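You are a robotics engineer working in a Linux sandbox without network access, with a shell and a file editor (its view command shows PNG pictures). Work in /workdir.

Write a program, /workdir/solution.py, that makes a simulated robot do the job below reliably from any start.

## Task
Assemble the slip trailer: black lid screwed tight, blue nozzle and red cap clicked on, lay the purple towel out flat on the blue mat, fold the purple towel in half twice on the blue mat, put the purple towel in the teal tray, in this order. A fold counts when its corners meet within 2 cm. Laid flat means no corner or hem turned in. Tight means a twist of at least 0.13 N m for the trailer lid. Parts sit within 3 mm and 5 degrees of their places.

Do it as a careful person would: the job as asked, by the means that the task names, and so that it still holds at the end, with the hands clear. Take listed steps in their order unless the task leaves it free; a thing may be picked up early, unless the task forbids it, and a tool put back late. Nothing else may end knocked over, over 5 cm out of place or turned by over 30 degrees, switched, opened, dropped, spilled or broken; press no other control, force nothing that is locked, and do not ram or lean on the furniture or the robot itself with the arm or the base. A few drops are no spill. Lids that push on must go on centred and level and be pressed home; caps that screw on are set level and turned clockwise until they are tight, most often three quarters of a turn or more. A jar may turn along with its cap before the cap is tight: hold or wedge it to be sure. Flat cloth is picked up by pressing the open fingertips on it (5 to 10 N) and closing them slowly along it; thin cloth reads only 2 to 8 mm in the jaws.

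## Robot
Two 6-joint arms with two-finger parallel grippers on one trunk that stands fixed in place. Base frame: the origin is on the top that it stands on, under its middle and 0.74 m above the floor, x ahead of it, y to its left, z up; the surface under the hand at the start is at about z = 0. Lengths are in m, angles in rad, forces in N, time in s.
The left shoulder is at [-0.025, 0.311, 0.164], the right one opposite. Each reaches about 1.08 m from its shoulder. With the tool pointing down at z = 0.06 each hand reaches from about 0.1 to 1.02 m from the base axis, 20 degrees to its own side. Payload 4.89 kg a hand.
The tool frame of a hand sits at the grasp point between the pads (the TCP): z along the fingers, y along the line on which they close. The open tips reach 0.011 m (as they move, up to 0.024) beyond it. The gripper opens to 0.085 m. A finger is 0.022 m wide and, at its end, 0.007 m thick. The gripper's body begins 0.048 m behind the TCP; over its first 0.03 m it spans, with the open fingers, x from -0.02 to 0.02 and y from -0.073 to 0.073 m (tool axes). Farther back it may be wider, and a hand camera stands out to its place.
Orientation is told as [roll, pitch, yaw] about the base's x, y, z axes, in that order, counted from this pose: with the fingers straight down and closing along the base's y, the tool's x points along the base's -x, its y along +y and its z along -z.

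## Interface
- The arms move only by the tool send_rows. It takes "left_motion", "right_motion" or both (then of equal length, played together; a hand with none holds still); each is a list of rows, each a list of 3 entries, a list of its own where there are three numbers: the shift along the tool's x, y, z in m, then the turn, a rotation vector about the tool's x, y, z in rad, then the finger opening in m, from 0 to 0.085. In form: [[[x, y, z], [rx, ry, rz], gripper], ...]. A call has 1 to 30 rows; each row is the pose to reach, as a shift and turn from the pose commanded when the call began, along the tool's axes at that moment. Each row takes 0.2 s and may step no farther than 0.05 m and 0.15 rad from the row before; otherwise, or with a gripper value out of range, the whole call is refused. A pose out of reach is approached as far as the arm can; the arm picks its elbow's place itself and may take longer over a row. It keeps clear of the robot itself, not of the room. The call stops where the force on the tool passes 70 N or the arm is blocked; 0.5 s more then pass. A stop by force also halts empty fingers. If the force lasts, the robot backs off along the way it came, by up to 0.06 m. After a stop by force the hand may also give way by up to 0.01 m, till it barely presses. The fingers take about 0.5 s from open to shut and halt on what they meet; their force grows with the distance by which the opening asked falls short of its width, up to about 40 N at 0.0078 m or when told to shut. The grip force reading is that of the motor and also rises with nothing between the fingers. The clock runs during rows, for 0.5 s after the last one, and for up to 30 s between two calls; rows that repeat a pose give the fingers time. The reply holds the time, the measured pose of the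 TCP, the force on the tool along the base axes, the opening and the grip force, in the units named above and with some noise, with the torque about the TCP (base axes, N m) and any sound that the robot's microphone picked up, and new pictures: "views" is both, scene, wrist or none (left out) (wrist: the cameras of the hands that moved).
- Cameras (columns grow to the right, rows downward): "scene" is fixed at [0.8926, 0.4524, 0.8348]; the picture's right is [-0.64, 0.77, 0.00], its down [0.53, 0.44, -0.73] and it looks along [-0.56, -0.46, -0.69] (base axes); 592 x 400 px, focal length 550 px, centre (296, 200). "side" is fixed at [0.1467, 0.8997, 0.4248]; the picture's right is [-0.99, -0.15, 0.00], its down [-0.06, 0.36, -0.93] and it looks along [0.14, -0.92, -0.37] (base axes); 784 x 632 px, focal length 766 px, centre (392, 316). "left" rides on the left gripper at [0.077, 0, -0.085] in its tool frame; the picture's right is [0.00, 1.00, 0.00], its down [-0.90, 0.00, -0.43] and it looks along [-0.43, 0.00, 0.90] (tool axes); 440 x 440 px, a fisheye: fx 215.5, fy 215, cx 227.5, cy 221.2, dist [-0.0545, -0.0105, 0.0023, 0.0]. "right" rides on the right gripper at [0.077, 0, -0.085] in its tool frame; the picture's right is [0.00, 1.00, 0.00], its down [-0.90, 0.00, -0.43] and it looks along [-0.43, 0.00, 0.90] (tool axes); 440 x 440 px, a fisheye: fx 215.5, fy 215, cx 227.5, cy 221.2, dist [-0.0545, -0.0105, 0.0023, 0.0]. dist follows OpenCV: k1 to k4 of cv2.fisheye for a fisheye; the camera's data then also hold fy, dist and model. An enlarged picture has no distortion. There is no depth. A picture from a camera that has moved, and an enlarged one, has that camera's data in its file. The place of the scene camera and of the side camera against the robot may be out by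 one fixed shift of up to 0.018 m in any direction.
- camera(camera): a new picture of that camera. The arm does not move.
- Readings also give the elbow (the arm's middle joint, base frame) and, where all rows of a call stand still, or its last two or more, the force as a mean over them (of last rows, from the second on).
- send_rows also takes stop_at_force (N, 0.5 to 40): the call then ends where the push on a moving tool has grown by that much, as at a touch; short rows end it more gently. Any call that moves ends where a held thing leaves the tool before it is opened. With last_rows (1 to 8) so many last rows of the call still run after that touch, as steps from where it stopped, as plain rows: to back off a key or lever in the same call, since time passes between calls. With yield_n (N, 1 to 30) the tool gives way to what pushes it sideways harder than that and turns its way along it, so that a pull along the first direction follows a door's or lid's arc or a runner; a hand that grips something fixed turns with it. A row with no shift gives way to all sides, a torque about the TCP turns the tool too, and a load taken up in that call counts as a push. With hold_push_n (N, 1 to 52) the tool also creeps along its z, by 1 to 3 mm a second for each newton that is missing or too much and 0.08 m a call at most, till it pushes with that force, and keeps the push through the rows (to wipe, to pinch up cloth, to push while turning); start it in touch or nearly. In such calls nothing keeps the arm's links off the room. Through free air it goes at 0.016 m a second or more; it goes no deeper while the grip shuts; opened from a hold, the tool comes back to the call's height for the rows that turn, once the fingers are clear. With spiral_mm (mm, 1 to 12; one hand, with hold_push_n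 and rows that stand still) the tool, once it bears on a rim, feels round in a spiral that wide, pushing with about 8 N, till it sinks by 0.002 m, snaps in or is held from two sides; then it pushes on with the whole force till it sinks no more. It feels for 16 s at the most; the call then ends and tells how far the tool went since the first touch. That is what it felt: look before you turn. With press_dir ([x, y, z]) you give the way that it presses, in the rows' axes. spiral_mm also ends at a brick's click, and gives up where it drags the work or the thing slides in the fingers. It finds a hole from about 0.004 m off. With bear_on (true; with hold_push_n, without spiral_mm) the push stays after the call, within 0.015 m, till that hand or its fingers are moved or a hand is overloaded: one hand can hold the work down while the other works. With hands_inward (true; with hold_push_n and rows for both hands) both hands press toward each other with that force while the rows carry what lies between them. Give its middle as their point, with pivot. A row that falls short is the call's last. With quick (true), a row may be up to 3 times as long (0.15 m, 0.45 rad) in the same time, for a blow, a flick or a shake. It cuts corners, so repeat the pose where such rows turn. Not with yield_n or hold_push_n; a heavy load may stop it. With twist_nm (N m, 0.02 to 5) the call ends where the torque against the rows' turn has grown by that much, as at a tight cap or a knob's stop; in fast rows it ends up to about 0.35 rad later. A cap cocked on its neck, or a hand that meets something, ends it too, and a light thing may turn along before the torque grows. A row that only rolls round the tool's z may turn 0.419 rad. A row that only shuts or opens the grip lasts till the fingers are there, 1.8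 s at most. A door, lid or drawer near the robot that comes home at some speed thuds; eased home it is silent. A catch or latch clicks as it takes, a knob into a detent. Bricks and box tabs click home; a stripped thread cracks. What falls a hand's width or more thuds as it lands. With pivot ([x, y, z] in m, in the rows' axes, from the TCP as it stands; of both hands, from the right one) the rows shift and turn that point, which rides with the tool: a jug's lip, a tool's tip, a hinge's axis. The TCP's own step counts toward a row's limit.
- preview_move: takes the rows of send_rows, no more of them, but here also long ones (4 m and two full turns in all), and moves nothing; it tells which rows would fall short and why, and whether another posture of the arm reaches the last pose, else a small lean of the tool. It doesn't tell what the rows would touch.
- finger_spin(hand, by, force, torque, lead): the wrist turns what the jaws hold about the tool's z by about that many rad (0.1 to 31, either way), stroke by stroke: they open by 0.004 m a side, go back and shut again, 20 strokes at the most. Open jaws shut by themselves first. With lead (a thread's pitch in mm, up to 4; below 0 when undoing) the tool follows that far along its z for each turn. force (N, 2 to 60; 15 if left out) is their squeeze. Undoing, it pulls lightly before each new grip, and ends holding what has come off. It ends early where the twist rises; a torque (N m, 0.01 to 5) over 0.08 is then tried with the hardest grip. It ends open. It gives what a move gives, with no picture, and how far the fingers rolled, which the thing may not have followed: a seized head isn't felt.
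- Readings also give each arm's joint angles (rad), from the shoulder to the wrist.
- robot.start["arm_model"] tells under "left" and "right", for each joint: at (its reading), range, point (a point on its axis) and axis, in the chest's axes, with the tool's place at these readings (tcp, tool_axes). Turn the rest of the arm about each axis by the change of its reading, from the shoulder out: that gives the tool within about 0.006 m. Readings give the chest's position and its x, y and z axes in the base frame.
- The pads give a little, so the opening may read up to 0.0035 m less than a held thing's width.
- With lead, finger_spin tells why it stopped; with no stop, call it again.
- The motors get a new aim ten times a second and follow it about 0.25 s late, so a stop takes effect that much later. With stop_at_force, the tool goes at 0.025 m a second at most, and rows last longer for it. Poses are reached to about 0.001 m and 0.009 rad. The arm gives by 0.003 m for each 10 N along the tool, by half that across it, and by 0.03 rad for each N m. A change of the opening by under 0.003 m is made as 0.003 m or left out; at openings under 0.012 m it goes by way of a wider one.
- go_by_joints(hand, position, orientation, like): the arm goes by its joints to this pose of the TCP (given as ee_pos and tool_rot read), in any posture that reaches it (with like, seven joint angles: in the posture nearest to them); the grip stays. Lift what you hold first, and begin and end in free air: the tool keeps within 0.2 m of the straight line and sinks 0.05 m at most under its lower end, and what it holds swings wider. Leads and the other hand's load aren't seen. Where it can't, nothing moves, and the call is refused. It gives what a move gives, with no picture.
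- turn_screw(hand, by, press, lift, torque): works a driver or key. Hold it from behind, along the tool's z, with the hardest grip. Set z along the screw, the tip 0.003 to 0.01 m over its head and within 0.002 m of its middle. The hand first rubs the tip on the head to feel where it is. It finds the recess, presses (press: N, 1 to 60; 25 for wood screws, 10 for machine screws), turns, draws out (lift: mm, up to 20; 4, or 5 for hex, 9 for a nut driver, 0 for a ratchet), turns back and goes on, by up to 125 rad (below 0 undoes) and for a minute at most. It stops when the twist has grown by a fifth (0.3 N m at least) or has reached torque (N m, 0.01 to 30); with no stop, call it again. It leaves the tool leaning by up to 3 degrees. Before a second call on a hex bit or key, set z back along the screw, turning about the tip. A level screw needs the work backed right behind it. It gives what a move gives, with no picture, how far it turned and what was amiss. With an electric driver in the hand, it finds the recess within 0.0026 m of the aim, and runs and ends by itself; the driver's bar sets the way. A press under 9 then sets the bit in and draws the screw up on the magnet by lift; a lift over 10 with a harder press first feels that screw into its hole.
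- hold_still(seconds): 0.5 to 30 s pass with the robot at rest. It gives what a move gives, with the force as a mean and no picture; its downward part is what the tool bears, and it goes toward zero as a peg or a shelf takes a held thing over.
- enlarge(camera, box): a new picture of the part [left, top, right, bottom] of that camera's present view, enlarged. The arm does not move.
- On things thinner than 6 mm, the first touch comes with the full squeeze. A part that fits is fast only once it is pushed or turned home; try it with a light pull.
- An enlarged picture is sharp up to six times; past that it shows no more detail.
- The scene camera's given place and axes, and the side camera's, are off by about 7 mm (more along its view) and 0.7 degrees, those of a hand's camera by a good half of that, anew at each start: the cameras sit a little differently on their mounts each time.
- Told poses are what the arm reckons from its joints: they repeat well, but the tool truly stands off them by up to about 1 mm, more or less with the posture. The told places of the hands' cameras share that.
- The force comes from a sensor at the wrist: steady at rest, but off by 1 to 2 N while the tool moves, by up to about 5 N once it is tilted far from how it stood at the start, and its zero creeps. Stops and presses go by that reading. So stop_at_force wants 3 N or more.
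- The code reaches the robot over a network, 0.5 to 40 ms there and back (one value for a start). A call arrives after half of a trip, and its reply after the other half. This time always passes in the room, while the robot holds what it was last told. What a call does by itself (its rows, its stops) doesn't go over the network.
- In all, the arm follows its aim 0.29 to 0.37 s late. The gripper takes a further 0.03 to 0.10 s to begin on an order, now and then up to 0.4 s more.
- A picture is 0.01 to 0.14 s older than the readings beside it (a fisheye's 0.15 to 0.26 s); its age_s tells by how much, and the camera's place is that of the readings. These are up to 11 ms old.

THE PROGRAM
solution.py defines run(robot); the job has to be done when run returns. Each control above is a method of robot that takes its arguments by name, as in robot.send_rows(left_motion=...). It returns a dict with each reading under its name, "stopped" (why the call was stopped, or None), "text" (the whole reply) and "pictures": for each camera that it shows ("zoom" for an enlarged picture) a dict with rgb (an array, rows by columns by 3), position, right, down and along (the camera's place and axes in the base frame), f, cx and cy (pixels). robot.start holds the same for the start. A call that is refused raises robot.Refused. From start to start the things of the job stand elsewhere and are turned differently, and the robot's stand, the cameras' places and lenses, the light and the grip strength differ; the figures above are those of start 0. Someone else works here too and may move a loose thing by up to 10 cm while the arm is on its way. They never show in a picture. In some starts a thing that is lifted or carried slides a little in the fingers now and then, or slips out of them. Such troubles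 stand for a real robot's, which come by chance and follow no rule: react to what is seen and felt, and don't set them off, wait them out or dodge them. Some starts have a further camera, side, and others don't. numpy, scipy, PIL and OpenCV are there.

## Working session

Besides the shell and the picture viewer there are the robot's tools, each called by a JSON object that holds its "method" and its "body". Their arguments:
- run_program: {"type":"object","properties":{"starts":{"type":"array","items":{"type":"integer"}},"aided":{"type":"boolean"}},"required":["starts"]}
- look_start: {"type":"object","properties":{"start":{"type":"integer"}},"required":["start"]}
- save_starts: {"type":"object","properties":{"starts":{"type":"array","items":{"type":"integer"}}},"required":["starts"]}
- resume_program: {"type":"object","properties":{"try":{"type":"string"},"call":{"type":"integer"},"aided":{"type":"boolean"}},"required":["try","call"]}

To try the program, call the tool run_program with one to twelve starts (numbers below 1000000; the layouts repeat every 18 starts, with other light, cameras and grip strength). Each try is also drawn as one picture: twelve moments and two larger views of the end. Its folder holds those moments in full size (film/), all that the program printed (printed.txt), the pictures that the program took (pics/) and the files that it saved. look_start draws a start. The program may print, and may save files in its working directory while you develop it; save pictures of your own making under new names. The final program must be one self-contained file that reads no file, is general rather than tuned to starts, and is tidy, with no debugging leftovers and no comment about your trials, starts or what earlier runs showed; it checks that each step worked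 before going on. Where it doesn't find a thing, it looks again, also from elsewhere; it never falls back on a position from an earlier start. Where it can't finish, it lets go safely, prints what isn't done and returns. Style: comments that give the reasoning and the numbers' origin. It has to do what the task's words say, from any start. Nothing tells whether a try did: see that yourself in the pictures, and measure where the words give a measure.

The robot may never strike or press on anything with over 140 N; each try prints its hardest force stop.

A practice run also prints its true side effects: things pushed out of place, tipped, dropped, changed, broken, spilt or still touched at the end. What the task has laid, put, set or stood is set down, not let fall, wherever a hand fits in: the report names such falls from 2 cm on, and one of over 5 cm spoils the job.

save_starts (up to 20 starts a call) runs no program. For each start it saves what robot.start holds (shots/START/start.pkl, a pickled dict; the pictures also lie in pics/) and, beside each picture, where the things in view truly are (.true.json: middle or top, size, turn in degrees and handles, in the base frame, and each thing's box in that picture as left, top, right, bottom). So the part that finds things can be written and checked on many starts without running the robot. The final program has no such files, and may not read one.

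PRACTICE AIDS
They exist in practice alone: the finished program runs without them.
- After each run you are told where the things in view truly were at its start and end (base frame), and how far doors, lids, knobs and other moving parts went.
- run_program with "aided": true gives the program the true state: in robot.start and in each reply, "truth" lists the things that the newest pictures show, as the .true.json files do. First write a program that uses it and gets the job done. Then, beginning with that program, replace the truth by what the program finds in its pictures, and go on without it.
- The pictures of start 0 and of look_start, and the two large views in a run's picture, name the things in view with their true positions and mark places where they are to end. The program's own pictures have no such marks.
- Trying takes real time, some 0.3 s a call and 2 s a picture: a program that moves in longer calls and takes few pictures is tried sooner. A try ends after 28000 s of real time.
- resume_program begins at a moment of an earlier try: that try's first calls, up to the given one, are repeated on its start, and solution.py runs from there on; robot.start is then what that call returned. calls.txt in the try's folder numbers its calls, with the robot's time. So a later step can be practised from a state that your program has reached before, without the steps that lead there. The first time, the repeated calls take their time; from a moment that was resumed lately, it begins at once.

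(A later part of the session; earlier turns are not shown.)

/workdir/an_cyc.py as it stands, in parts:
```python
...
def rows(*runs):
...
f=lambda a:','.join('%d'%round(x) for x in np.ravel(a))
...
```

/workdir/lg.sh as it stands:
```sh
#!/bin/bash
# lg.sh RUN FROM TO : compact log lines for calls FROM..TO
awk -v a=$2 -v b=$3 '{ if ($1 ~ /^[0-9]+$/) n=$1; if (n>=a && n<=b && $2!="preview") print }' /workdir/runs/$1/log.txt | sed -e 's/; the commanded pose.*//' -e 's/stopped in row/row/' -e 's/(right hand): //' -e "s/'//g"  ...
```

```bash
cd /workdir && cat fin/a_geometry.py fin/b_arms.py fin/dev.py
```

```text
import contextlib
import functools
import itertools
import math
import re
from collections import namedtuple

import cv2
import numpy as np
from scipy.optimize import least_squares
from scipy.spatial.transform import Rotation


class Trouble(Exception):
    """A step cannot be finished; the text says why."""


class OutOfReach(Trouble):
    """No way was found to a pose, and nothing has moved."""


class DeadEnd(Exception):
    """Any further move would do harm."""


# ---------------------------------------------------------------------------------------------
# Geometry
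# ---------------------------------------------------------------------------------------------

X, Y, UP = np.eye(3)
FINGERS_DOWN = np.diag([-1.0, 1.0, -1.0])  # the tool's axes at roll = pitch = yaw = 0
Pose = namedtuple("Pose", "p R")  # place of the TCP; the tool's axes as columns


def vec(*numbers):
    return np.array(numbers, float)


def norm(v):
    return np.linalg.norm(v, axis=-1)


def unit(v):
    return v / norm(v)[..., None]


def flat(v):
    return v * vec(1, 1, 0)


def left_of(v):
    return np.cross(UP, v)


def heading(v):
    return math.atan2(v[1], v[0])


def toward(angle):
    return vec(math.cos(angle), math.sin(angle), 0)


def turn(rotation_vector):
    return Rotation.from_rotvec(rotation_vector).as_matrix()


def turn_between(first, second):
    """The rotation vector, in the first frame's axes, that leads to the second frame."""
    return Rotation.from_matrix(first.T @ second).as_rotvec()


def down(yaw=0.0):
    """Fingers straight down. The hand's camera then stands on the side opposite to `yaw`."""
    return turn(yaw * UP) @ FINGERS_DOWN


def leaning(direction, angle):
    """The rotation that leans the wrist toward `direction`, about the fingertips."""
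    return turn(left_of(direction) * angle)


def smooth(s):
    s = min(1.0, max(0.0, s))
    return s * s * (3 - 2 * s)


class Rectangle(namedtuple("Rectangle", "x y yaw length width")):
    """A level rectangle whose length runs along `yaw`."""

    @property
    def centre(self):
        return vec(self.x, self.y, 0)

    def corner(self, along, across):
        axis = toward(self.yaw)
        return self.centre + (along * self.length * axis + across * self.width * left_of(axis)) / 2

    def outside(self, points):
        """Distance of the points from the outline, below zero inside."""
        axis = toward(self.yaw)
        offset = points - self.centre
        over = np.stack([abs(offset @ axis) - self.length / 2,
                         abs(offset @ left_of(axis)) - self.width / 2], -1)
        return norm(np.maximum(over, 0)) + np.minimum(over.max(-1), 0)

    @classmethod
    def around(cls, points):
        (x, y), (a, b), degrees = cv2.minAreaRect(points[:, :2].astype(np.float32))
        yaw = math.radians(degrees) + (0 if a >= b else math.pi / 2)
        return cls(x, y, (yaw + math.pi / 2) % math.pi - math.pi / 2, max(a, b), min(a, b))


# ---------------------------------------------------------------------------------------------
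# The arms
# ---------------------------------------------------------------------------------------------

LEFT, RIGHT = HANDS = ("left", "right")
OPEN = 0.085
ROW_TIME, ROW_SHIFT, ROW_TURN, CALL_ROWS = 0.2, 0.049, 0.148, 30  # just inside send_rows' limits
TRAVEL_HEIGHT = 0.2  # of the TCP: the fingertips clear the assembled trailer by 0.04 m

# Link lengths, read off robot.start["arm_model"]. The left arm is the right one's mirror image.
SHOULDER = vec(0.06, -0.42, 0.164)
UPPER_ARM, FOREARM, WRIST_SIDE, WRIST_LINK, HAND_LENGTH = 0.425, 0.392, 0.134, 0.1, 0.2423
MIRROR = {RIGHT: vec(1, 1, 1), LEFT: vec(1, -1, 1)}
ROLL_RANGE = 3.0  # the last joint ends at 3.05 rad either way


def fingertip(gap):
    """How far the tips reach beyond the TCP: the fingers swing on links 0.0575 m long."""
    return math.sqrt(0.0575**2 - (gap / 2 - 0.0055) ** 2) - 0.033


def arm_joints(hand, pose):
    """The six joint angles for a pose, elbow up, or None if it is out of reach."""
    x, z = pose.R[:, 0] * MIRROR[hand], pose.R[:, 2] * MIRROR[hand]
    wrist = pose.p * MIRROR[hand] - HAND_LENGTH * z - SHOULDER
    radius = norm(flat(wrist))
    if radius <= WRIST_SIDE:
        return None
    base = heading(wrist) - math.asin(WRIST_SIDE / radius)
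    ahead, side = toward(base), left_of(toward(base))
    link = unit(np.cross(z, side))
    end = wrist - WRIST_LINK * link
    out, up = end @ ahead, end[2]
    bend = (out**2 + up**2 - UPPER_ARM**2 - FOREARM**2) / (2 * UPPER_ARM * FOREARM)
    if abs(bend) > 1:
        return None
    elbow = math.acos(bend)
    lift = math.atan2(out, up) - math.atan2(FOREARM * math.sin(elbow), UPPER_ARM + FOREARM * bend)
    return vec(base, lift, elbow, math.atan2(link[2], link @ ahead), math.acos(z @ side),
               math.atan2(-x @ np.cross(z, link), -x @ link))


def arm_shape(hand, joints):
    """The tool's pose for these joint angles, and the middles of the three wrist joints."""
    base, lift, elbow, pitch, swing, roll = joints
    ahead, side = toward(base), left_of(toward(base))
    end = SHOULDER + sum(length * (math.sin(angle) * ahead + math.cos(angle) * UP)
                         for length, angle in ((UPPER_ARM, lift), (FOREARM, lift + elbow)))
    link = math.cos(pitch) * ahead + math.sin(pitch) * UP
    z = math.sin(swing) * np.cross(side, link) + math.cos(swing) * side
    x = -math.cos(roll) * link - math.sin(roll) * np.cross(z, link)
    wrists = end + np.cumsum([0 * side, WRIST_SIDE * side, WRIST_LINK * link], axis=0)
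    x, z, wrists = x * MIRROR[hand], z * MIRROR[hand], wrists * MIRROR[hand]
    return Pose(wrists[2] + HAND_LENGTH * z, np.column_stack([x, np.cross(z, x), z])), wrists


def upright_at(hand, point, roll):
    """The pose at this point with the fingers down and the last joint at `roll`."""
    joints = arm_joints(hand, Pose(point, down()))
    return Pose(point, down(0.0 if joints is None else MIRROR[hand][1] * (joints[5] - roll)))


def reachable_yaw(hand, point, yaw):
    """This yaw for a hand that points down, or the nearest that the last joint allows."""
    joints = arm_joints(hand, Pose(point, down(yaw)))
    return yaw if joints is None else yaw + MIRROR[hand][1] * (joints[5] - np.clip(joints[5], -2.9, 2.9))


def between(first, second):
    """The straight way from one pose to another, as a function of s from 0 to 1."""
    spin = turn_between(first.R, second.R)
    return lambda s: Pose(first.p + s * (second.p - first.p), first.R @ turn(s * spin))


def round_the_base(hand, first, second):
    """A way that keeps its distance from the arm's base and the wrist joints within range."""
    joints = [arm_joints(hand, pose) for pose in (first, second)]
    if joints[0] is None or joints[1] is None:
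        return between(first, second)
    base = flat(SHOULDER * MIRROR[hand])
    polar = [vec(heading(p - base), norm(flat(p - base)), p[2]) for p in (first.p, second.p)]

    def way(s):
        angle, radius, height = polar[0] + s * (polar[1] - polar[0])
        pose, _ = arm_shape(hand, joints[0] + s * (joints[1] - joints[0]))
        return Pose(base + radius * toward(angle) + height * UP, pose.R)

    return way


def raised(pose, by):
    return Pose(pose.p + by * UP, pose.R)


def backed(pose, by):
    return Pose(pose.p - by * pose.R[:, 2], pose.R)


def at_least(pose, height):
    return raised(pose, max(0.0, height - pose.p[2]))


class Arms:
    """Moves in the base frame, turned into rows; holds the newest readings."""

    def __init__(self, robot):
        self.robot = robot
        self.reply = robot.start
        self.snaps = 0  # how many the microphone has picked up
        self.opening = {hand: 0.0 if self.reply[hand + "_finger_force"] > 10
                        else min(OPEN, self.gap(hand)) for hand in HANDS}

    def pose(self, hand):
        axes = Rotation.from_euler("xyz", self.reply[hand + "_tool_rot"]).as_matrix()
        return Pose(vec(*self.reply[hand + "_ee_pos"]), axes @ FINGERS_DOWN)

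    def gap(self, hand):
        return self.reply[hand + "_finger_gap"]

    def load(self, hand):
        """The force with which the hand presses down."""
        return self.reply[hand + "_contact_force"][2]

    def note(self, reply):
        self.reply = reply
        self.snaps += bool(re.search("heard:.*(snap|click)", reply["text"]))
        return reply["stopped"]

    def wait(self, seconds=0.5):
        self.note(self.robot.hold_still(seconds=seconds))

    def rows(self, hand, track):
        now = self.pose(hand)
        turns = np.array([turn_between(now.R, pose.R) for pose, _ in track])
        for before, spin in zip(turns, turns[1:]):
            if norm(spin - before) > math.pi:  # past half a turn: keep going the same way round
                spin *= 1 - 2 * math.pi / norm(spin)
        # The wrist sticks up to 0.009 rad off its aim. Correcting that only shifts the tool.
        turns *= norm(turns).max() > 0.013
        return [[(now.R.T @ (pose.p - now.p)).tolist(), spin.tolist(), float(gap)]
                for (pose, gap), spin in zip(track, turns)]

    def send(self, tracks, **options):
        """One call. `tracks` holds a (pose, opening) for each row of each hand."""
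        motions = {hand + "_motion": self.rows(hand, track) for hand, track in tracks.items()}
        self.opening.update({hand: track[-1][1] for hand, track in tracks.items()})
        return self.note(self.robot.send_rows(**motions, **options))

    def roll(self, hand, angle, step=0.4, **options):
        """Turn about the tool's own axis: clockwise, seen from above, with the fingers down."""
        count = math.ceil(abs(angle) / step)
        rows = [[[0, 0, 0], [0, 0, angle * (k + 1) / count], float(self.opening[hand])]
                for k in range(count)]
        return self.note(self.robot.send_rows(**{hand + "_motion": rows}, **options))

    def follow(self, ways, gap=None, seconds=0.0, eased=True):
        """Play the hands' ways together through free air, in as few rows as the limits allow."""
        count = max(1, round(seconds / ROW_TIME))
        while True:
            times = np.linspace(0, 1, count + 1)
            times = (1 - np.cos(math.pi * times)) / 2 if eased else times
            poses = {hand: [way(s) for s in times] for hand, way in ways.items()}
            worst = max(max(norm(b.p - a.p) / ROW_SHIFT, norm(turn_between(a.R, b.R)) / ROW_TURN)
                        for track in poses.values() for a, b in zip(track, track[1:]))
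            if worst <= 0.97:
                break
            count = max(count + 1, math.ceil(count * worst))
        for rows in np.array_split(np.arange(1, count + 1), math.ceil(count / CALL_ROWS)):
            tracks = {hand: [(poses[hand][k], self.opening[hand] if gap is None else gap)
                             for k in rows] for hand in ways}
            stopped = self.send(tracks)
            # A pose out of reach stops nothing, so the place reached is checked as well.
            short = max(norm(self.pose(hand).p - tracks[hand][-1][0].p) for hand in ways)
            if stopped or short > 0.02:
                raise Trouble(f"a move ended early ({stopped or 'out of reach'})")

    def move(self, goals, gap=None, seconds=0.0):
        self.follow({hand: between(self.pose(hand), goal) for hand, goal in goals.items()},
                    gap, seconds)

    def shift(self, hands, offset, gap=None, seconds=0.0):
        self.move({hand: Pose(self.pose(hand).p + offset, self.pose(hand).R) for hand in hands},
                  gap, seconds)

    def settle(self, hand, goal, tolerance=0.0005):
        """Long moves end a millimetre or two off; short ones take that out."""
        for _ in range(3):
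            if norm(self.pose(hand).p - goal.p) < tolerance:
                return
            self.move({hand: goal}, seconds=0.4)

    def travel(self, hand, goal, gap=None, height=TRAVEL_HEIGHT):
        """Straight up to `height`, round to above the goal, and straight down to it."""
        start = self.pose(hand)
        if start.p[2] < height - 0.005:
            self.move({hand: at_least(start, height)})
        self.follow({hand: round_the_base(hand, self.pose(hand), at_least(goal, height))}, gap)
        if goal.p[2] < height:
            self.move({hand: goal})

    def grip(self, hands, *gaps):
        """Take the fingers through these openings, a row each, where the hands stand."""
        self.send({hand: [(self.pose(hand), gap) for gap in gaps] for hand in hands})

    def touch(self, hand, depth, force=3.0, step=0.004):
        """Sink by `depth` at the most; tell whether the hand met something on the way."""
        start = self.pose(hand)
        count = min(CALL_ROWS, math.ceil(depth / step))
        track = [(raised(start, -depth * (k + 1) / count), self.opening[hand])
                 for k in range(count)]
        return bool(self.send({hand: track}, stop_at_force=force))

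    def reaches(self, hand, goal, height=TRAVEL_HEIGHT, deeper=0.0):
        """Whether the robot finds travel()'s way, and a bit deeper, clear of its own body."""
        way = round_the_base(hand, at_least(self.pose(hand), height), at_least(goal, height))
        poses = [*map(way, np.linspace(0, 1, 9)), raised(goal, -deeper)]
        track = [(pose, self.opening[hand]) for pose in poses]
        try:
            reply = self.robot.preview_move(**{hand + "_motion": self.rows(hand, track)})
        except self.robot.Refused:
            return False
        return "fall short" not in reply["text"]


# ---- development harness (not part of the final program) ----
import pickle, os, json, re, time, traceback
np.set_printoptions(precision=4, suppress=True, linewidth=200)
_LOG=None
def say(*a):
    global _LOG
    _LOG=_LOG or open('log.txt','w'); print(*a,file=_LOG,flush=True)
class Spy:
    def __init__(s,r): s.r=r; s.start=dict(r.start); s.start['pictures']={h:dict(rgb=np.zeros((440,440,3)),f=215.5,fy=215,cx=227.5,cy=221.2,dist=[-0.0545,-0.0105,0.0023,0],model='fisheye') for h in HANDS}|(r.start.get('pictures') or {}); s.Refused=r.Refused; s.n=0; s.truth={t['name']:t for t in r.start.get('truth',[])}; s.tag=''; s.last=r.start; s.keep=True
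    def __getattr__(s,name):
        def f(**kw):
            s.n+=1
            try: o=getattr(s.r,name)(**kw)
            except s.Refused as e: say(s.n,name,'REFUSED',e); raise
            for t in o.get('truth',[]) or []: s.truth[t['name']]=t
            opts={k:(v if not k.endswith('_motion') else len(v)) for k,v in kw.items()}
            if name in('camera','enlarge'):
                pic=next(iter(o['pictures'].values())); say(s.n,name,opts,s.tag)
                if s.keep: os.makedirs('d',exist_ok=True); pickle.dump(dict(pic=pic,cam=kw['camera'],tag=s.tag,truth=dict(s.truth),seen=[t['name'] for t in o.get('truth',[]) or []],last={k:v for k,v in s.last.items() if k not in('pictures','text','arm_model')}),open('d/%03d.pkl'%s.n,'wb'))
            elif name=='preview_move': say(s.n,'preview',o['text'][:200].replace('\n',' '))
            else:
                s.last=o
                for h in [h for h in HANDS if h+'_motion' in kw] or ([kw['hand']] if 'hand' in kw else []):
                    say(s.n,h[0],'t',o['time'],o[h+'_ee_pos'],o[h+'_tool_rot'],'F',o[h+'_contact_force'],'T',o[h+'_torque'],'gap',o[h+'_finger_gap'],o[h+'_finger_force'],{k:v for k,v in opts.items() if not k.endswith('_motion')} or '')
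                x=[l[:260] for l in o['text'].split('\n') if not re.match(r'(left_|right_|chest|time|left joints|right joints)',l)]
                if x: say('    >>',x)
            return o
        return f
def claim():
    Q=json.load(open('/workdir/exp/queue.json'))
    for k,v in enumerate(Q):
        try: os.mkdir('/workdir/exp/claimed/%d'%k)
        except OSError: continue
        return v
    return Q[-1]
def restore(T,run):
    l=[l for l in open('/workdir/runs/%s/log.txt'%run) if l.startswith('SURVEY')][0].replace('np.float64','')
    T.mat,T.tray=[Rectangle(*[float(x) for x in re.findall(r'=\(?(-?[\d.e-]+)',m)]) for m in re.findall(r'Rectangle\((.*?width=\(?[\d.]+)',l)]
    for h in HANDS: T.eyes.mount[h]=np.array([float(x) for x in re.search(r"'%s': array\(\[([^\]]*)\]"%h,l).group(1).split(',')])
    T.trailer_top=0.124
def rel(r,tag):
    t=r.truth['purple towel']; C=np.array(t['own_corners'])
    say('TRUTH',tag,C.tolist(),t['lies_open'],t['top_z']); return C,t
def show(o): say('OUTLINE',o.corners.round(4).tolist(),o.sides,o.blunt,round(o.area,4))
def stack(r,tag,yaw=0.0):
    C,t=rel(r,tag); D=C[:,None]-C[None]; R=turn(-yaw*UP)
    print(tag,r.n,' '.join(n+str(np.round(1e3*R@(C[i]-C[3])).astype(int).tolist()).replace(' ','') for n,i in (('B',2),('C',1),('D',0))),'xy %.1f'%(1e3*norm(D[...,:2]).max()),'top',t['top_z'])
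def side_view(W,point,radius=0.09,frm=Y,dist=0.16,hand=LEFT,lean=0.75):
    """hand camera low, looking at point from direction frm"""
    a=W.arms; R=leaning(frm,lean)@down(heading(-frm))
    R=leaning(frm,lean)@down(heading(-frm)); p=Pose(flat(point)+dist*frm+0.05*UP-R@CAMERA_PLACE,R)
    p=at_least(p,0.05); a.travel(hand,p,OPEN,0.15); return W.eyes.close(hand,point,radius)

HOOK=lambda tag: None
```

```bash
cd /workdir && ./lg.sh 084_start167 48 56 260; grep -l "passed its limit" runs/0[5-8]*/log.txt | while read f; do echo $f $(grep -n "passed its limit" $f | head -2 | cut -c1-130); done
```

```text
48 camera {camera: right} flat
TRAIL (array([ .4208,-.1297, .    ]),array([-.1109,-.9938,-.    ])) .4558460471293198
49 r t 93.3 [.4231,-.1079,.2005] [-.003,-.002,-1.685] F [.9,.2,.0] T [-.03,.12,.01] gap .04 .0 
50 r t 94.4 [.4241,-.1075,.1171] [-.003,-.003,-1.685] F [.5,.0,.2] T [.0,.06,.01] gap .04 .0 
51 r t 96.3 [.4228,-.1073,.0374] [-.002,-.002,-1.685] F [.5,-.3,.3] T [.04,.07,.01] gap .04 .0 
52 r t 98.0 [.4229,-.1072,.0262] [-.002,-.002,-1.685] F [.4,.0,2.5] T [-.01,.07,.01] gap .04 .5 {stop_at_force: 3.0}
    >> ["row 6 the force on the tool changed by as much as was asked
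53 r t 10.8 [.425,-.1074,.0278] [.004,.009,-1.683] F [-.3,.5,2.6] T [.02,.06,.01] gap .0043 13.8 {hold_push_n: 10}
    >> [stops so far: 1,the hardest at 70 N,row 7 the force on the tool passed its limit at 70 N (the readings are from after the stop)
54 r t 101.8 [.425,-.1074,.0282] [.007,.007,-1.682] F [.0,.3,1.2] T [.02,.04,.01] gap .004 22.0 
    >> [stops so far: 1,the hardest at 70 N]
PINCH [(.004,22.0)]
TRIED right .022 .04 .004
TOOK right .004
55 l t 104.9 [.5701,.2975,.2996] [-.002,.005,1.574] F [.0,.1,.3] T [-.08,-.02,-.05] gap .004 21.7 
55 r t 104.9 [.5704,-.1379,.2995] [-.005,.002,-1.577] F [.0,.0,-.2] T [.04,-.02,-.06] gap .004 21.6 
    >> [stops so far: 1,the hardest at 70 N]
56 l t 106.8 [.5698,.297,.2355] [-.002,.005,1.574] F [.0,-.3,.9] T [.01,-.03,-.04] gap .004 21.8 
56 r t 106.8 [.5707,-.1385,.2346] [.002,.0,-1.571] F [-.1,.4,-.2] T [.0,-.04,-.04] gap .004 21.3 
    >> [stops so far: 1,the hardest at 70 N]
runs/061_start3/log.txt 233: >> ['stops so far: 1, the hardest at 70 N', 'stopped in row 9 (left hand): the force on the tool passed its limit at 70 N 234:TROUBLE a move ended early (stopped in row 9 (left hand): the force on the tool passed its limit at 70 N (the readings are fro
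runs/062_start49/log.txt 51: >> ['stops so far: 1, the hardest at 70 N', 'stopped in row 7 (right hand): the force on the tool passed its limit at 70 N
runs/084_start167/log.txt 53: >> ['stops so far: 1, the hardest at 70 N', 'stopped in row 7 (right hand): the force on the tool passed its limit at 70 N
```

```bash
cd /workdir && cat an_cyc.py exp/full.py b.sh; for r in 078 079 080 081 083 084; do echo == $r; python3 an_cyc.py $r 2>&1 | cut -c1-230; done
```

```text
import sys,glob,json,re,ast,numpy as np
def rows(*runs):
    out=[]
    for run in runs:
      for d in sorted(glob.glob(f'/workdir/runs/{run}_start*'),key=lambda s:int(s.split('start')[-1])):
        try: Rs=[json.loads(l) for l in open(d+'/res.txt')]
        except OSError: continue
        logs=open(d+'/log.txt').read().split('CYCLE ')[1:]
        for R,L in zip(Rs,logs):
            R['run']=d.split('/')[-1]; R['start']=int(d.split('start')[-1]); R['log']=L; R['trails']=L.count('TRAIL')
            g=re.findall(r'GAPS (\[.*\])',L); R['gaps']=ast.literal_eval(g[0]) if g else None
            g=re.findall(r'LIFTED ([\d.]+)',L); R['lift']=float(g[0]) if g else None
            if 'flat' in R:
                F=np.array(R['flat']['C']); O=np.array(R['flat']['o']['c']); i=[int(np.argmin(np.linalg.norm(F[:,:2]-c,axis=1))) for c in O]; R['idx']=i
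                T=F[i]; al=(T[2:].mean(0)-T[:2].mean(0))[:2]; al/=np.linalg.norm(al); R['skew']=500*((T[1]-T[0])[:2]@al+(T[2]-T[3])[:2]@al)
                D,C,B,A=i
                if 'hung' in R:
                    H=1e3*np.array(R['hung']['C']); R['hang']=np.array([H[D,2]-H[C,2],H[A,2]-H[B,2]])
                    P=np.array(R['pinched']['p']); R['bias']=1e3*np.array([P[0,1]-T[:2,1].mean(),P[1,1]-T[2:,1].mean()])
                if 'f1' in R:
                    G=1e3*np.array(R['f1']['C']); R['far']=(G[B]-G[A])[:2]; R['near']=(G[C]-G[D])[:2]; R['s']=(R['far'][0]+R['near'][0])/2
                for tag,yaw in (('f2',0),('tray',R.get('yaw',0))):
                    if tag in R:
                        G=1e3*np.array(R[tag]['C'])[:,:2]; M=np.array([[np.cos(yaw),np.sin(yaw)],[-np.sin(yaw),np.cos(yaw)]])
                        R[tag+'r']=(G[[B,C,D]]-G[A])@M.T; R[tag+'x']=np.linalg.norm(G[:,None]-G[None],axis=-1).max()
            out.append(R)
    return out
f=lambda a:','.join('%d'%round(x) for x in np.ravel(a))
def reg(Rs,y,keys,name):
    Rs=[R for R in Rs if y(R) is not None]
    if len(Rs)<len(keys)+3: return
    get=lambda R,k:R['V'][k] if k in R['V'] else R[k]
    Xm=np.array([[get(R,k) for k in keys] for R in Rs],float); mu=Xm.mean(0); Xm=np.column_stack([np.ones(len(Rs)),Xm-mu]); Y=np.array([y(R) for R in Rs]); w=np.ones(len(Y))
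    for _ in range(20):
        b=np.linalg.lstsq(Xm*w[:,None],Y*w,rcond=None)[0]; r=Y-Xm@b; sd=1.48*np.median(abs(r))+.3; w=1/np.sqrt(1+(r/(2*sd))**2)
    se=sd*np.sqrt(np.diag(np.linalg.pinv(Xm.T@Xm)))
    print(name,'n',len(Y),'mean %.1f sd %.1f |'%(b[0],sd),' '.join('%s %.2f±%.2f'%(k,x,e) for k,x,e in zip(keys,b[1:],se[1:])))
if __name__=='__main__':
    for R in rows(*sys.argv[1:]):
        s='%2d.%d %s t%d'%(R['start'],R['cycle'],','.join(str(v) for v in R['V'].values()),R['trails'])
        if R.get('st_f2') is not None: s+=' st%s,%s'%(R['st_f2'],R.get('st_tray'))
        if 'flat' in R: s+=' i%s o%.2f k%d'%(''.join(map(str,R['idx'])),R['flat']['open'],R['skew'])
        if 'hang' in R: s+=' b%s h%s'%(f(R['bias']),f(R['hang']))
        if 'f1' in R: s+=' |g%s s%d ov%s'%(f(np.array(R['gaps'] or [0])*1e4),round(R['s']),f([R['near'][1],R['far'][1]]))
        for t in('f2','tray'):
            if t in R: s+=' |%s/%s=%.0f'%(f(R[t+'r'][:,0]),f(R[t+'r'][:,1]),R[t+'x'])
        if R['lift']: s+=' L%d'%(R['lift']*1e4)
        print(s.replace('0.','.') if 0 else s,R.get('err',''))
# the final run() under observation; plan: {"vary":{...},"towel":1 (skip the assembly)}
V={}
import random
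_run=run
def ol(o): return dict(c=o.corners[:,:2].round(4).tolist(),sides=o.sides.round(4).tolist(),blunt=o.blunt.round(4).tolist(),area=round(o.area,4))
def run(robot):
    r=Spy(robot); plan=claim(); rng=random.Random(os.getpid()*7919+time.time()); out=open('res.txt','w'); R={}; G=globals(); cyc=[0]
    def note(W,tag,o):
        if 'purple towel' in r.truth:
            C,t=rel(r,tag); R[tag]=dict(C=C.tolist(),open=t['lies_open'],top=t['top_z'],n=r.n,t=W.arms.reply['time'],o=ol(o))
        else: R[tag+'_o']=ol(o)
    def wrap(cls,name,f):
        old=getattr(cls,name); setattr(cls,name,lambda s,*a,**k:f(old,s,*a,**k))
    def checked(tag):
        def f(old,W,o):
            note(W,tag,o)
            if tag=='tray': R['yaw']=W.table.tray.yaw-math.pi/2
            if plan.get('fail')==tag and cyc[0]<=plan.get('nfail',1): raise Trouble('forced '+tag)
            res=old(W,o); r.tag=dict(f1='f2',f2='tray',tray='end')[tag]; return res
        return f
    wrap(Towel,'check_first_fold',checked('f1')); wrap(Towel,'check_second_fold',checked('f2')); wrap(Towel,'check_tray',checked('tray'))
    def flat_(old,W): o=old(W); note(W,'flat',o); r.tag='f1'; return o
    wrap(Towel,'lay_out',flat_)
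    def tk(old,W,hand,tip,*a):
        old(W,hand,tip,*a); say('TOOK',hand,W.arms.gap(hand))
    wrap(Towel,'take_tip',tk)
    def stag(old,W,*a): s=old(W,*a); R['st_'+r.tag]=round(1e3*s[1],1); return s
    wrap(Towel,'stagger',stag)
    def away(old,W):
        R.clear(); V.clear(); V.update({k:rng.choice(v) for k,v in plan.get('vary',{}).items()}); V.update(plan.get('set',{})); G.update({k:v for k,v in V.items() if k.isupper()}); R.update(cycle=cyc[0],V={k:V[k] for k in plan.get('vary',{})},n0=r.n,t0=W.arms.reply['time']); say('CYCLE',cyc[0],V); cyc[0]+=1; r.tag='flat'
        try:
            old(W)
            if cyc[0]<plan.get('n',1): raise Trouble('again')
        except Exception as t: R['err']='%s@%d %s'%(r.tag,r.n,t); raise
        finally: print(json.dumps(R),file=out,flush=True)
    wrap(Towel,'put_away',away)
    def add(old,A,shape):
        r.tag=shape.name
        if plan.get('towel'): A.table.trailer_top=0.124; return
        old(A,shape); say('ADDED',shape.name,r.n,A.arms.reply['time'])
    wrap(Assembly,'add',add)
    if plan.get('towel'): Assembly.make_room=lambda s:None
    def hook(tag):
        if plan.get('fail')==tag and cyc[0]<=plan.get('nfail',1): raise Trouble('forced '+tag)
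    G['HOOK']=hook
    sv=survey
    def surv(T): sv(T); say('SURVEY',T.mat,T.tray,{s.name:p.centre for s,p in T.parts.items()},T.eyes.mount)
    G['survey']=surv
    if plan.get('tries'):
        ps=persist; G['persist']=lambda a,b,n:ps(a,b,min(n,plan['tries']) if n==8 else n)
    _run(r)
#!/bin/bash
# b.sh EXPFILE ['JSON variants']: library + dev harness + experiment -> solution.py
cd /workdir; cat fin/[a-y]_*.py fin/dev.py $1 > solution.py; cat fin/[a-y]_*.py fin/dev.py > lib.py; rm -rf exp/claimed; mkdir exp/claimed; echo "${2:-[0]}" > exp/queue.json; python3 -m py_compile solution.py; date
== 078
== 079
== 080
== 081
120.0 75,0.12 t1 st15.0,18.0 i0123 o0.98 k19 |g43,43 s14 ov-6,-4 |12,17,2/-2,-10,-4=20 |13,17,0/-9,-4,1=18 L127 
121.0 88,0.12 t1 st15.0,17.0 i0123 o0.99 k18 |g44,44 s12 ov-5,-7 |12,16,-1/-7,-5,-2=17 |12,16,-2/-2,0,3=18 L133 
122.0 101,0.18 t1 st14.4,14.0 i0123 o0.97 k15 |g43,43 s12 ov-5,4 |11,14,-2/5,6,8=16 |57,61,46/-17,-13,-8=62 L137 
123.0 88,0.18 t1 st15.0,18.0 i0123 o1.00 k10 |g44,44 s12 ov-6,-3 |11,15,-1/-2,-2,1=16 |17,22,3/-13,-9,-2=24 L123 
124.0 75,0.18 t1 st14.4,19.5 i0123 o0.98 k18 |g44,44 s14 ov8,5 |15,14,1/6,8,-5=18 |14,16,-3/0,4,2=19 L124 
125.0 88,0.18 t1 st13.4,19.0 i0123 o0.99 k13 |g43,43 s14 ov1,-2 |13,15,1/-1,2,-1=15 |16,21,3/-12,-8,-4=23 L119 
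126.0 75,0.18 t1 st15.0,19.0 i0123 o0.98 k18 |g61,61 s16 ov5,-1 |14,15,0/-1,0,-8=17 |16,12,-4/-4,0,0=20 L147 
127.0 88,0.12 t1 st16.0,17.0 i0123 o0.99 k14 |g40,40 s10 ov-9,-3 |10,15,-3/-3,-6,-1=19 |9,16,-3/-5,-3,0=19 L120 
128.0 101,0.12 t1 st15.4,16.4 i0123 o0.99 k17 |g43,43 s12 ov-4,1 |11,14,0/1,-3,-1=14 |97,98,81/-6,-2,4=98 L127 
129.0 75,0.12 t1 st15.0,17.0 i0123 o0.97 k20 |g44,44 s12 ov-4,2 |11,14,-1/2,-2,1=15 |9,12,-4/-2,-1,3=17 L140 
130.0 101,0.12 t1 st14.4,13.0 i0123 o0.97 k16 |g43,43 s12 ov-1,3 |12,14,0/5,6,6=15 |60,63,49/-10,-2,3=63 L139 
131.0 101,0.12 t1 st15.0,14.4 i0123 o0.96 k12 |g44,44 s7 ov1,3 |7,14,-1/3,-2,-7=16 |88,93,80/-2,3,5=93 L128 
== 083
144.0 0.032,0.028 t1 i0123 o0.98 k14 |g44,44 s12 ov-9,-4 |9,16,-2/-3,-6,1=19 f2@154 forced
144.1 0.026,0.018 t1 st15.0,17.0 i2301 o0.97 k9 |g44,44 s9 ov-2,-6 |10,13,-1/-6,-2,-1=14 |4,7,-10/-1,5,9=17 L136 
145.0 0.026,0.018 t1 i0123 o0.99 k14 |g43,43 s12 ov-4,0 |12,15,-1/0,-1,-1=16 f2@138 forced
145.1 0.032,0.018 t2 flat@228 a move ended early (stopped in row 5 (right hand): the held thing left the tool; the commanded pose is now the measured one)
145.2 0.026,0.018 t1 flat@296 a corner of the towel is not where it should be
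145.3 0.032,0.018 t2 flat@367 a corner of the towel is not where it should be
146.0 0.032,0.028 t1 i0123 o0.96 k18 |g43,39 s12 ov-8,-1 |11,16,-1/-1,-6,0=18 f2@137 forced
146.1 0.032,0.028 t1 st15.4,17.0 i2301 o0.99 k13 |g39,43 s10 ov0,2 |11,16,0/1,4,0=16 |8,12,-3/0,7,7=16 L125 
147.0 0.026,0.028 t1 i0123 o0.97 k16 |g44,44 s12 ov-5,-6 |11,15,0/-6,-5,-1=16 f2@136 forced
147.1 0.032,0.018 t1 i2301 o0.98 k13 |g44,44 s10 ov-5,-5 |12,94,80/-5,-142,-147=170 f2@271 the corners of the second fold do not meet
147.2 0.032,0.018 t1 flat@307 the towel shows no third corner
147.3 0.032,0.028 t1 st23.5,None i2301 o0.97 k8 |g44,40 s8 ov-1,0 |6,14,-10/0,-3,-5=24 f2@461 the corners of the second fold do not meet
148.0 0.032,0.028 t1 i0123 o0.98 k15 |g44,44 s11 ov-5,-3 |10,16,0/-3,-3,-1=16 f2@137 forced
148.1 0.026,0.028 t3 flat@239 a corner of the towel is not where it should be
148.2 0.026,0.018 t1 flat@290 a corner of the towel is not where it should be
148.3 0.026,0.018 t1 flat@347 a corner of the towel is not where it should be
149.0 0.026,0.018 t1 i0123 o0.97 k17 |g56,45 s15 ov-2,-2 |14,16,2/-1,-3,-9=16 f2@136 forced
149.1 0.026,0.028 t1 st15.4,17.4 i2301 o0.97 k13 |g45,45 s8 ov-1,-2 |7,13,-1/-2,-1,-1=14 |-6,3,-13/10,15,16=21 L125 
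151.0 0.032,0.018 t1 i0123 o0.98 k19 |g43,43 s12 ov-6,-4 |10,15,1/-4,-8,-2=17 f2@136 forced
151.1 0.026,0.028 t1 flat@179 a move ended early (stopped in row 5 (left hand): the held thing left the tool; the commanded pose is now the measured one)
151.2 0.026,0.028 t2 flat@297 a move ended early (out of reach)
151.3 0.032,0.028 t1 i0123 o0.96 k-11 |g43,41 s-12 ov58,-15 f1@472 the corners of the first fold do not meet
153.0 0.026,0.018 t1 i0123 o0.97 k17 |g49,49 s12 ov-6,0 |10,15,-2/1,-3,0=17 f2@139 forced
153.1 0.026,0.018 t2 flat@320 the towel does not lie flat
153.2 0.026,0.018 t1 flat@384 a corner of the towel is not where it should be
153.3 0.032,0.018 t1 flat@435 a corner of the towel is not where it should be
154.0 0.026,0.028 t1 i0123 o0.97 k11 |g45,45 s11 ov-3,-2 |9,16,-1/-1,-1,1=17 f2@154 forced
154.1 0.026,0.028 t1 st16.0,19.5 i2301 o0.98 k13 |g45,45 s10 ov0,-1 |9,16,1/-1,-3,-7=16 |7,16,-2/-3,-7,-4=18 L141 
155.0 0.032,0.028 t1 i0123 o0.98 k5 |g43,40 s8 ov-7,-1 |8,18,2/0,-2,-1=18 f2@154 forced
155.1 0.032,0.028 t1 st15.4,18.0 i2301 o0.97 k12 |g43,43 s8 ov5,-2 |9,15,-1/-1,-2,-6=16 |5,11,-6/-1,3,4=17 L120 
156.0 0.026,0.028 t1 i0123 o0.98 k11 |g52,52 s10 ov-1,0 |8,14,-1/0,0,-2=15 f2@137 forced
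156.1 0.026,0.028 t1 st17.0,19.5 i2301 o0.99 k8 |g41,43 s8 ov-3,4 |7,13,-3/4,1,4=16 |7,12,-7/2,4,7=19 L128 
157.0 0.032,0.018 t1 i0123 o0.98 k17 |g44,48 s13 ov-1,3 |13,15,2/3,2,-9=17 f2@137 forced
157.1 0.026,0.028 t0 flat@161 the left hand has no hold of the towel
157.2 0.026,0.028 t2 flat@275 the towel does not lie flat
157.3 0.032,0.018 t1 st16.0,18.5 i0123 o1.00 k13 |g48,44 s11 ov-1,1 |11,14,-3/1,0,2=17 |7,10,-8/2,2,5=18 L133 
== 084
158.0  t1 i0123 o0.98 k9 |g47,59 s8 ov-3,-6 |7,12,-4/-7,-2,0=16 f2@154 forced f2
158.1  t1 flat@211 a move ended early (stopped in row 5 (left hand): the held thing left the tool; the commanded pose is now the measured one)
158.2  t1 flat@258 a move ended early (stopped in row 7 (left hand): the held thing left the tool; the commanded pose is now the measured one)
158.3  t1 st36.0,None i2301 o0.94 k12 |g43,65 s-16 ov-9,38 |-19,-4,-43/37,38,36=56 f2@372 the corners of the second fold do not meet
160.0  t1 i0123 o0.99 k16 f1@96 forced hung
160.1  t2 st17.0,20.4 i2301 o0.98 k16 |g44,44 s6 ov-7,11 |6,11,-5/11,8,11=16 |8,13,-6/2,-3,4=21 L141 
161.0  t1 i0123 o0.99 k9 |g40,40 s9 ov-3,-6 |8,17,-1/-6,-5,-3=18 f2@155 forced f2
161.1  t1 st14.0,19.0 i2301 o0.97 k10 |g40,40 s8 ov-7,-5 |8,15,1/-5,-7,-10=17 |11,18,2/-11,-8,-4=20 L120 
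162.0  t1 i0123 o0.97 k9 |g43,49 s11 ov3,-2 f1@109 forced f1
162.1  t1 st15.4,17.0 i0123 o0.97 k14 |g49,49 s10 ov-1,-1 |10,11,-4/-2,0,-2=15 |12,12,-5/-4,-2,-2=17 L149 
163.0  t1 i0123 o0.98 k14 f1@98 forced hung
163.1  t6 flat@248 no corner of the towel was found
163.2  t2 st17.4,20.0 i2301 o0.97 k20 |g44,44 s12 ov-4,0 |8,12,-4/0,-2,-4=16 |4,9,-9/1,2,4=18 L120 
164.0  t1 i0123 o0.98 k16 f1@97 forced hung
164.1  t5 flat@268 a move ended early (stopped in row 15 (right hand): the held thing left the tool; the commanded pose is now the measured one)
164.2  t1 st18.5,18.0 i1032 o0.97 k9 |g40,40 s6 ov2,-2 |7,32,14/-1,5,7=32 |4,25,7/2,6,10=26 L123 
165.0  t1 i0123 o0.95 k31 |g45,45 s11 ov-11,-1 f1@109 forced f1
165.1  t1 st16.4,17.4 i0123 o0.98 k15 |g45,45 s12 ov-8,-2 |12,17,-1/-2,-7,-2=19 |7,12,-7/-1,0,8=21 L125 
166.0  t1 i0123 o0.98 k12 |g44,44 s10 ov-3,-2 |8,12,-4/-1,-3,-3=16 f2@137 forced f2
166.1  t1 flat@176 a move ended early (stopped in row 4 (right hand): the held thing left the tool; the commanded pose is now the measured one)
166.2  t2 flat@322 the towel does not lie flat
166.3  t1 flat@379 the towel does not lie flat
167.0  t1 i0123 o0.99 k16 |g49,49 s12 ov-5,-5 f1@110 forced f1
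167.1  t1 st16.4,20.4 i0123 o0.97 k14 |g49,49 s12 ov5,6 |10,12,-3/7,7,-1=17 |9,12,-9/2,6,4=20 L137 
169.0  t1 i0123 o0.99 k12 f1@97 forced hung
169.1  t2 st17.0,19.0 i2301 o0.99 k8 |g44,44 s8 ov-2,-2 |9,18,-1/-2,-4,-2=19 |5,14,-5/0,3,5=19 L128 
171.0  t1 i0123 o0.99 k16 f1@96 forced hung
171.1  t3 flat@290 the towel does not lie flat
171.2  t1 flat@416 the towel does not lie flat
171.3  t1 st16.4,19.5 i0123 o0.96 k7 |g43,43 s0 ov6,9 |-6,10,-5/8,3,-3=17 |1,16,-1/-1,1,-3=17 L124 
172.0  t1 i0123 o0.96 k10 f1@132 forced hung
172.1  t3 flat@314 the towel does not lie flat
172.2  t1 st15.4,18.0 i0123 o0.99 k7 |g38,38 s9 ov-6,-3 |10,17,2/-3,-4,4=17 |4,10,-7/0,3,9=18 L122 
```

```bash
cd /workdir && nproc && cat > an_carry.py <<'EOF'
import sys
from an_cyc import *
for R in rows(*sys.argv[1:]):
    if 'tray' in R and 'f2' in R and R['f2x']<24:
        m,t=R['f2r'],R['trayr']; d=t-m
        st=np.diff(np.vstack([[0,0],d]),axis=0)
        print(R['run'][:3],R['start'],R['cycle'],' '.join('%s=%s'%kv for kv in R['V'].items() if kv[0][0] in 'clrS'),'| dx',f(st[:,0]),'dy',f(st[:,1]),'| %.0f->%.0f'%(R['f2x'],R['trayx']),'L',round((R['lift'] or 0)*1e4), 'yaw %.2f'%R['yaw'])
EOF
python3 an_carry.py 063 064 065 066 067 068 069 070 071 072 073 074 075 076 077 081 2>&1 | cut -c1-150
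```

```text
2
063 51 0 ctwist=-0.07 cgap=16 | dx -1,2,-3 dy -4,-5,5 | 16->17 L 171 yaw -1.40
063 52 0 ctwist=0 cgap=16 | dx -2,0,-3 dy 0,2,1 | 22->20 L 168 yaw -1.64
063 53 0 ctwist=0 cgap=0 | dx -4,2,-3 dy -1,0,1 | 16->17 L 129 yaw -1.50
063 54 0 ctwist=0 cgap=16 | dx -6,1,-1 dy 1,3,-2 | 20->15 L 168 yaw -1.48
063 56 0 ctwist=0 cgap=16 | dx -5,3,-3 dy 1,-2,2 | 15->18 L 172 yaw -1.32
063 58 0 ctwist=0 cgap=0 | dx -6,-1,-3 dy 5,1,1 | 20->17 L 128 yaw -1.76
063 59 0 ctwist=-0.07 cgap=16 | dx 3,-1,-1 dy 4,4,0 | 21->21 L 167 yaw -1.47
063 60 0 ctwist=0 cgap=16 | dx -4,1,-1 dy 0,2,-1 | 17->18 L 168 yaw -1.23
063 61 0 ctwist=-0.07 cgap=0 | dx 0,0,-4 dy 3,5,1 | 20->21 L 135 yaw -1.76
070 62 0 ctwist=0 cgap=19 | dx -6,0,-1 dy 0,-2,3 | 20->21 L 191 yaw -2.02
070 63 0 ctwist=-0.07 cgap=19 | dx -6,1,-1 dy 4,4,-1 | 18->16 L 191 yaw -1.53
070 64 0 ctwist=-0.07 cgap=19 | dx -5,1,-4 dy 6,5,-1 | 19->19 L 200 yaw -1.69
070 66 0 ctwist=-0.07 cgap=16 | dx -1,1,-2 dy 4,2,-1 | 16->18 L 167 yaw -1.60
070 67 0 ctwist=-0.07 cgap=16 | dx -1,-2,-1 dy 1,6,2 | 18->19 L 168 yaw -1.56
070 68 0 ctwist=-0.07 cgap=19 | dx -6,2,-2 dy 3,5,1 | 21->21 L 191 yaw -1.64
070 69 0 ctwist=0 cgap=16 | dx -1,0,-1 dy -8,4,1 | 18->19 L 173 yaw -1.39
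070 71 0 ctwist=0 cgap=16 | dx -4,1,-1 dy 1,7,-4 | 19->18 L 168 yaw -1.50
070 72 0 ctwist=-0.07 cgap=19 | dx -4,-1,-2 dy 3,4,-1 | 17->19 L 200 yaw -1.47
070 73 0 ctwist=-0.07 cgap=19 | dx -1,2,-5 dy -4,4,4 | 16->20 L 187 yaw -1.31
075 74 0 ctwist=-0.25 | dx 1,2,-4 dy -10,2,-1 | 17->19 L 179 yaw -1.33
075 75 0 ctwist=-0.35 | dx -2,4,-4 dy 4,3,-2 | 18->21 L 176 yaw -1.34
075 76 0 ctwist=-0.25 | dx 0,1,-1 dy 6,1,-2 | 17->18 L 172 yaw -1.76
075 77 0 ctwist=-0.15 | dx -3,-2,-3 dy 7,6,0 | 18->22 L 180 yaw -1.47
075 78 0 ctwist=-0.35 | dx 5,-1,0 dy -1,7,-3 | 21->24 L 178 yaw -1.23
075 79 0 ctwist=-0.35 | dx 5,1,0 dy 3,5,3 | 16->23 L 179 yaw -1.77
075 80 0 ctwist=-0.25 | dx 1,1,-2 dy 1,1,3 | 14->16 L 173 yaw -2.02
075 81 0 ctwist=-0.15 | dx 0,0,-1 dy 0,6,-2 | 16->16 L 177 yaw -1.54
075 82 0 ctwist=-0.35 | dx 1,4,-3 dy -2,7,-1 | 17->22 L 175 yaw -1.69
075 83 0 ctwist=-0.25 | dx 3,2,-1 dy -1,1,5 | 16->17 L 185 yaw -1.51
075 84 0 ctwist=-0.25 | dx 2,1,-1 dy -1,8,-5 | 18->19 L 179 yaw -1.60
075 85 0 ctwist=-0.35 | dx 2,0,2 dy -5,2,3 | 18->16 L 167 yaw -1.55
076 90 0  | dx -4,-1,-1 dy 4,0,2 | 17->18 L 172 yaw -1.48
076 91 0  | dx -2,0,-1 dy 0,1,-1 | 18->19 L 167 yaw -1.31
076 92 0  | dx -3,1,-1 dy -2,-2,7 | 17->16 L 176 yaw -1.33
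076 93 0  | dx -5,-1,-2 dy 2,6,-2 | 16->17 L 177 yaw -1.34
076 94 0  | dx -2,2,-5 dy 0,-1,5 | 15->18 L 173 yaw -1.75
076 96 0  | dx -4,0,-1 dy -1,3,-2 | 18->18 L 168 yaw -1.23
076 97 0  | dx -2,-1,-5 dy -3,-1,5 | 17->23 L 173 yaw -1.77
076 98 0  | dx -1,0,-3 dy -2,3,9 | 17->18 L 176 yaw -2.01
076 99 0  | dx -4,-4,-1 dy 0,2,-3 | 20->24 L 173 yaw -1.53
076 100 0  | dx -4,-3,-2 dy 4,4,-3 | 16->18 L 168 yaw -1.69
076 105 0  | dx 5,2,-4 dy -7,-6,6 | 17->21 L 176 yaw -1.40
077 108 0 cpos=57 lroll=0 | dx -2,-6,1 dy -3,2,0 | 16->21 L 177 yaw -1.48
077 108 1 cpos=40 lroll=0 | dx -3,-2,-3 dy 0,2,0 | 16->20 L 177 yaw -1.49
077 109 0 cpos=75 lroll=0 | dx 1,0,-2 dy 3,3,3 | 16->19 L 172 yaw -1.32
077 109 2 cpos=75 lroll=0 | dx 0,2,-2 dy -5,6,1 | 17->18 L 172 yaw -1.32
077 110 0 cpos=57 lroll=0.4 | dx -4,0,-3 dy 0,2,-2 | 16->19 L 172 yaw -1.34
077 110 2 cpos=40 lroll=0 | dx -4,2,-6 dy -4,-1,6 | 17->19 L 172 yaw -1.34
077 111 0 cpos=57 lroll=0.4 | dx -5,-1,-3 dy 5,7,2 | 19->22 L 168 yaw -1.34
077 113 0 cpos=40 lroll=0 | dx -4,-4,-4 dy 4,4,-4 | 18->21 L 173 yaw -1.47
077 113 1 cpos=75 lroll=0 | dx -4,0,-2 dy 7,1,4 | 17->21 L 161 yaw -1.48
077 114 0 cpos=75 lroll=0 | dx -3,2,0 dy 0,-3,3 | 19->19 L 168 yaw -1.23
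077 114 1 cpos=57 lroll=0.4 | dx 1,-2,-5 dy -1,4,5 | 15->19 L 168 yaw -1.21
077 114 2 cpos=40 lroll=0 | dx -5,-3,-5 dy 4,-1,0 | 17->20 L 172 yaw -1.22
077 115 0 cpos=75 lroll=0.4 | dx 1,-1,-1 dy -7,7,6 | 17->19 L 168 yaw -1.77
077 116 0 cpos=75 lroll=0 | dx -2,1,0 dy 0,5,3 | 17->17 L 165 yaw -2.01
077 117 0 cpos=57 lroll=0 | dx -5,1,-4 dy 4,4,-1 | 17->20 L 171 yaw -1.54
077 117 1 cpos=75 lroll=0.4 | dx 29,-4,1 dy 5,11,1 | 16->42 L 141 yaw -1.54
077 118 0 cpos=75 lroll=0.4 | dx 1,0,-4 dy -7,8,7 | 17->24 L 167 yaw -1.69
077 118 1 cpos=57 lroll=0.4 | dx 0,-1,-7 dy -10,6,5 | 17->22 L 165 yaw -1.69
077 118 2 cpos=75 lroll=0.4 | dx 2,0,-2 dy -4,-5,17 | 20->19 L 167 yaw -1.69
077 119 0 cpos=40 lroll=0.4 | dx -7,-1,-5 dy 7,1,2 | 17->22 L 171 yaw -1.51
081 120 0 cpos=75 | dx 1,-1,-2 dy -7,12,-1 | 20->18 L 127 yaw -1.60
081 121 0 cpos=88 | dx 0,0,-1 dy 5,0,0 | 17->18 L 133 yaw -1.55
081 122 0 cpos=101 | dx 46,1,1 dy -22,3,3 | 16->62 L 137 yaw -1.63
081 123 0 cpos=88 | dx 6,1,-3 dy -11,4,3 | 16->24 L 123 yaw -1.40
081 124 0 cpos=75 | dx -1,3,-6 dy -6,2,11 | 18->19 L 124 yaw -1.64
081 125 0 cpos=88 | dx 3,3,-5 dy -11,1,7 | 15->23 L 119 yaw -1.50
081 126 0 cpos=75 | dx 2,-5,-1 dy -3,3,8 | 17->20 L 147 yaw -1.48
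081 127 0 cpos=88 | dx -1,2,-1 dy -2,5,-2 | 19->19 L 120 yaw -1.31
081 128 0 cpos=101 | dx 86,-2,-3 dy -7,8,4 | 14->98 L 127 yaw -1.33
081 129 0 cpos=75 | dx -2,0,-2 dy -4,5,1 | 15->17 L 140 yaw -1.34
081 130 0 cpos=101 | dx 48,1,1 dy -15,7,6 | 15->63 L 139 yaw -1.76
081 131 0 cpos=101 | dx 81,-3,2 dy -5,10,7 | 16->93 L 128 yaw -1.47
```

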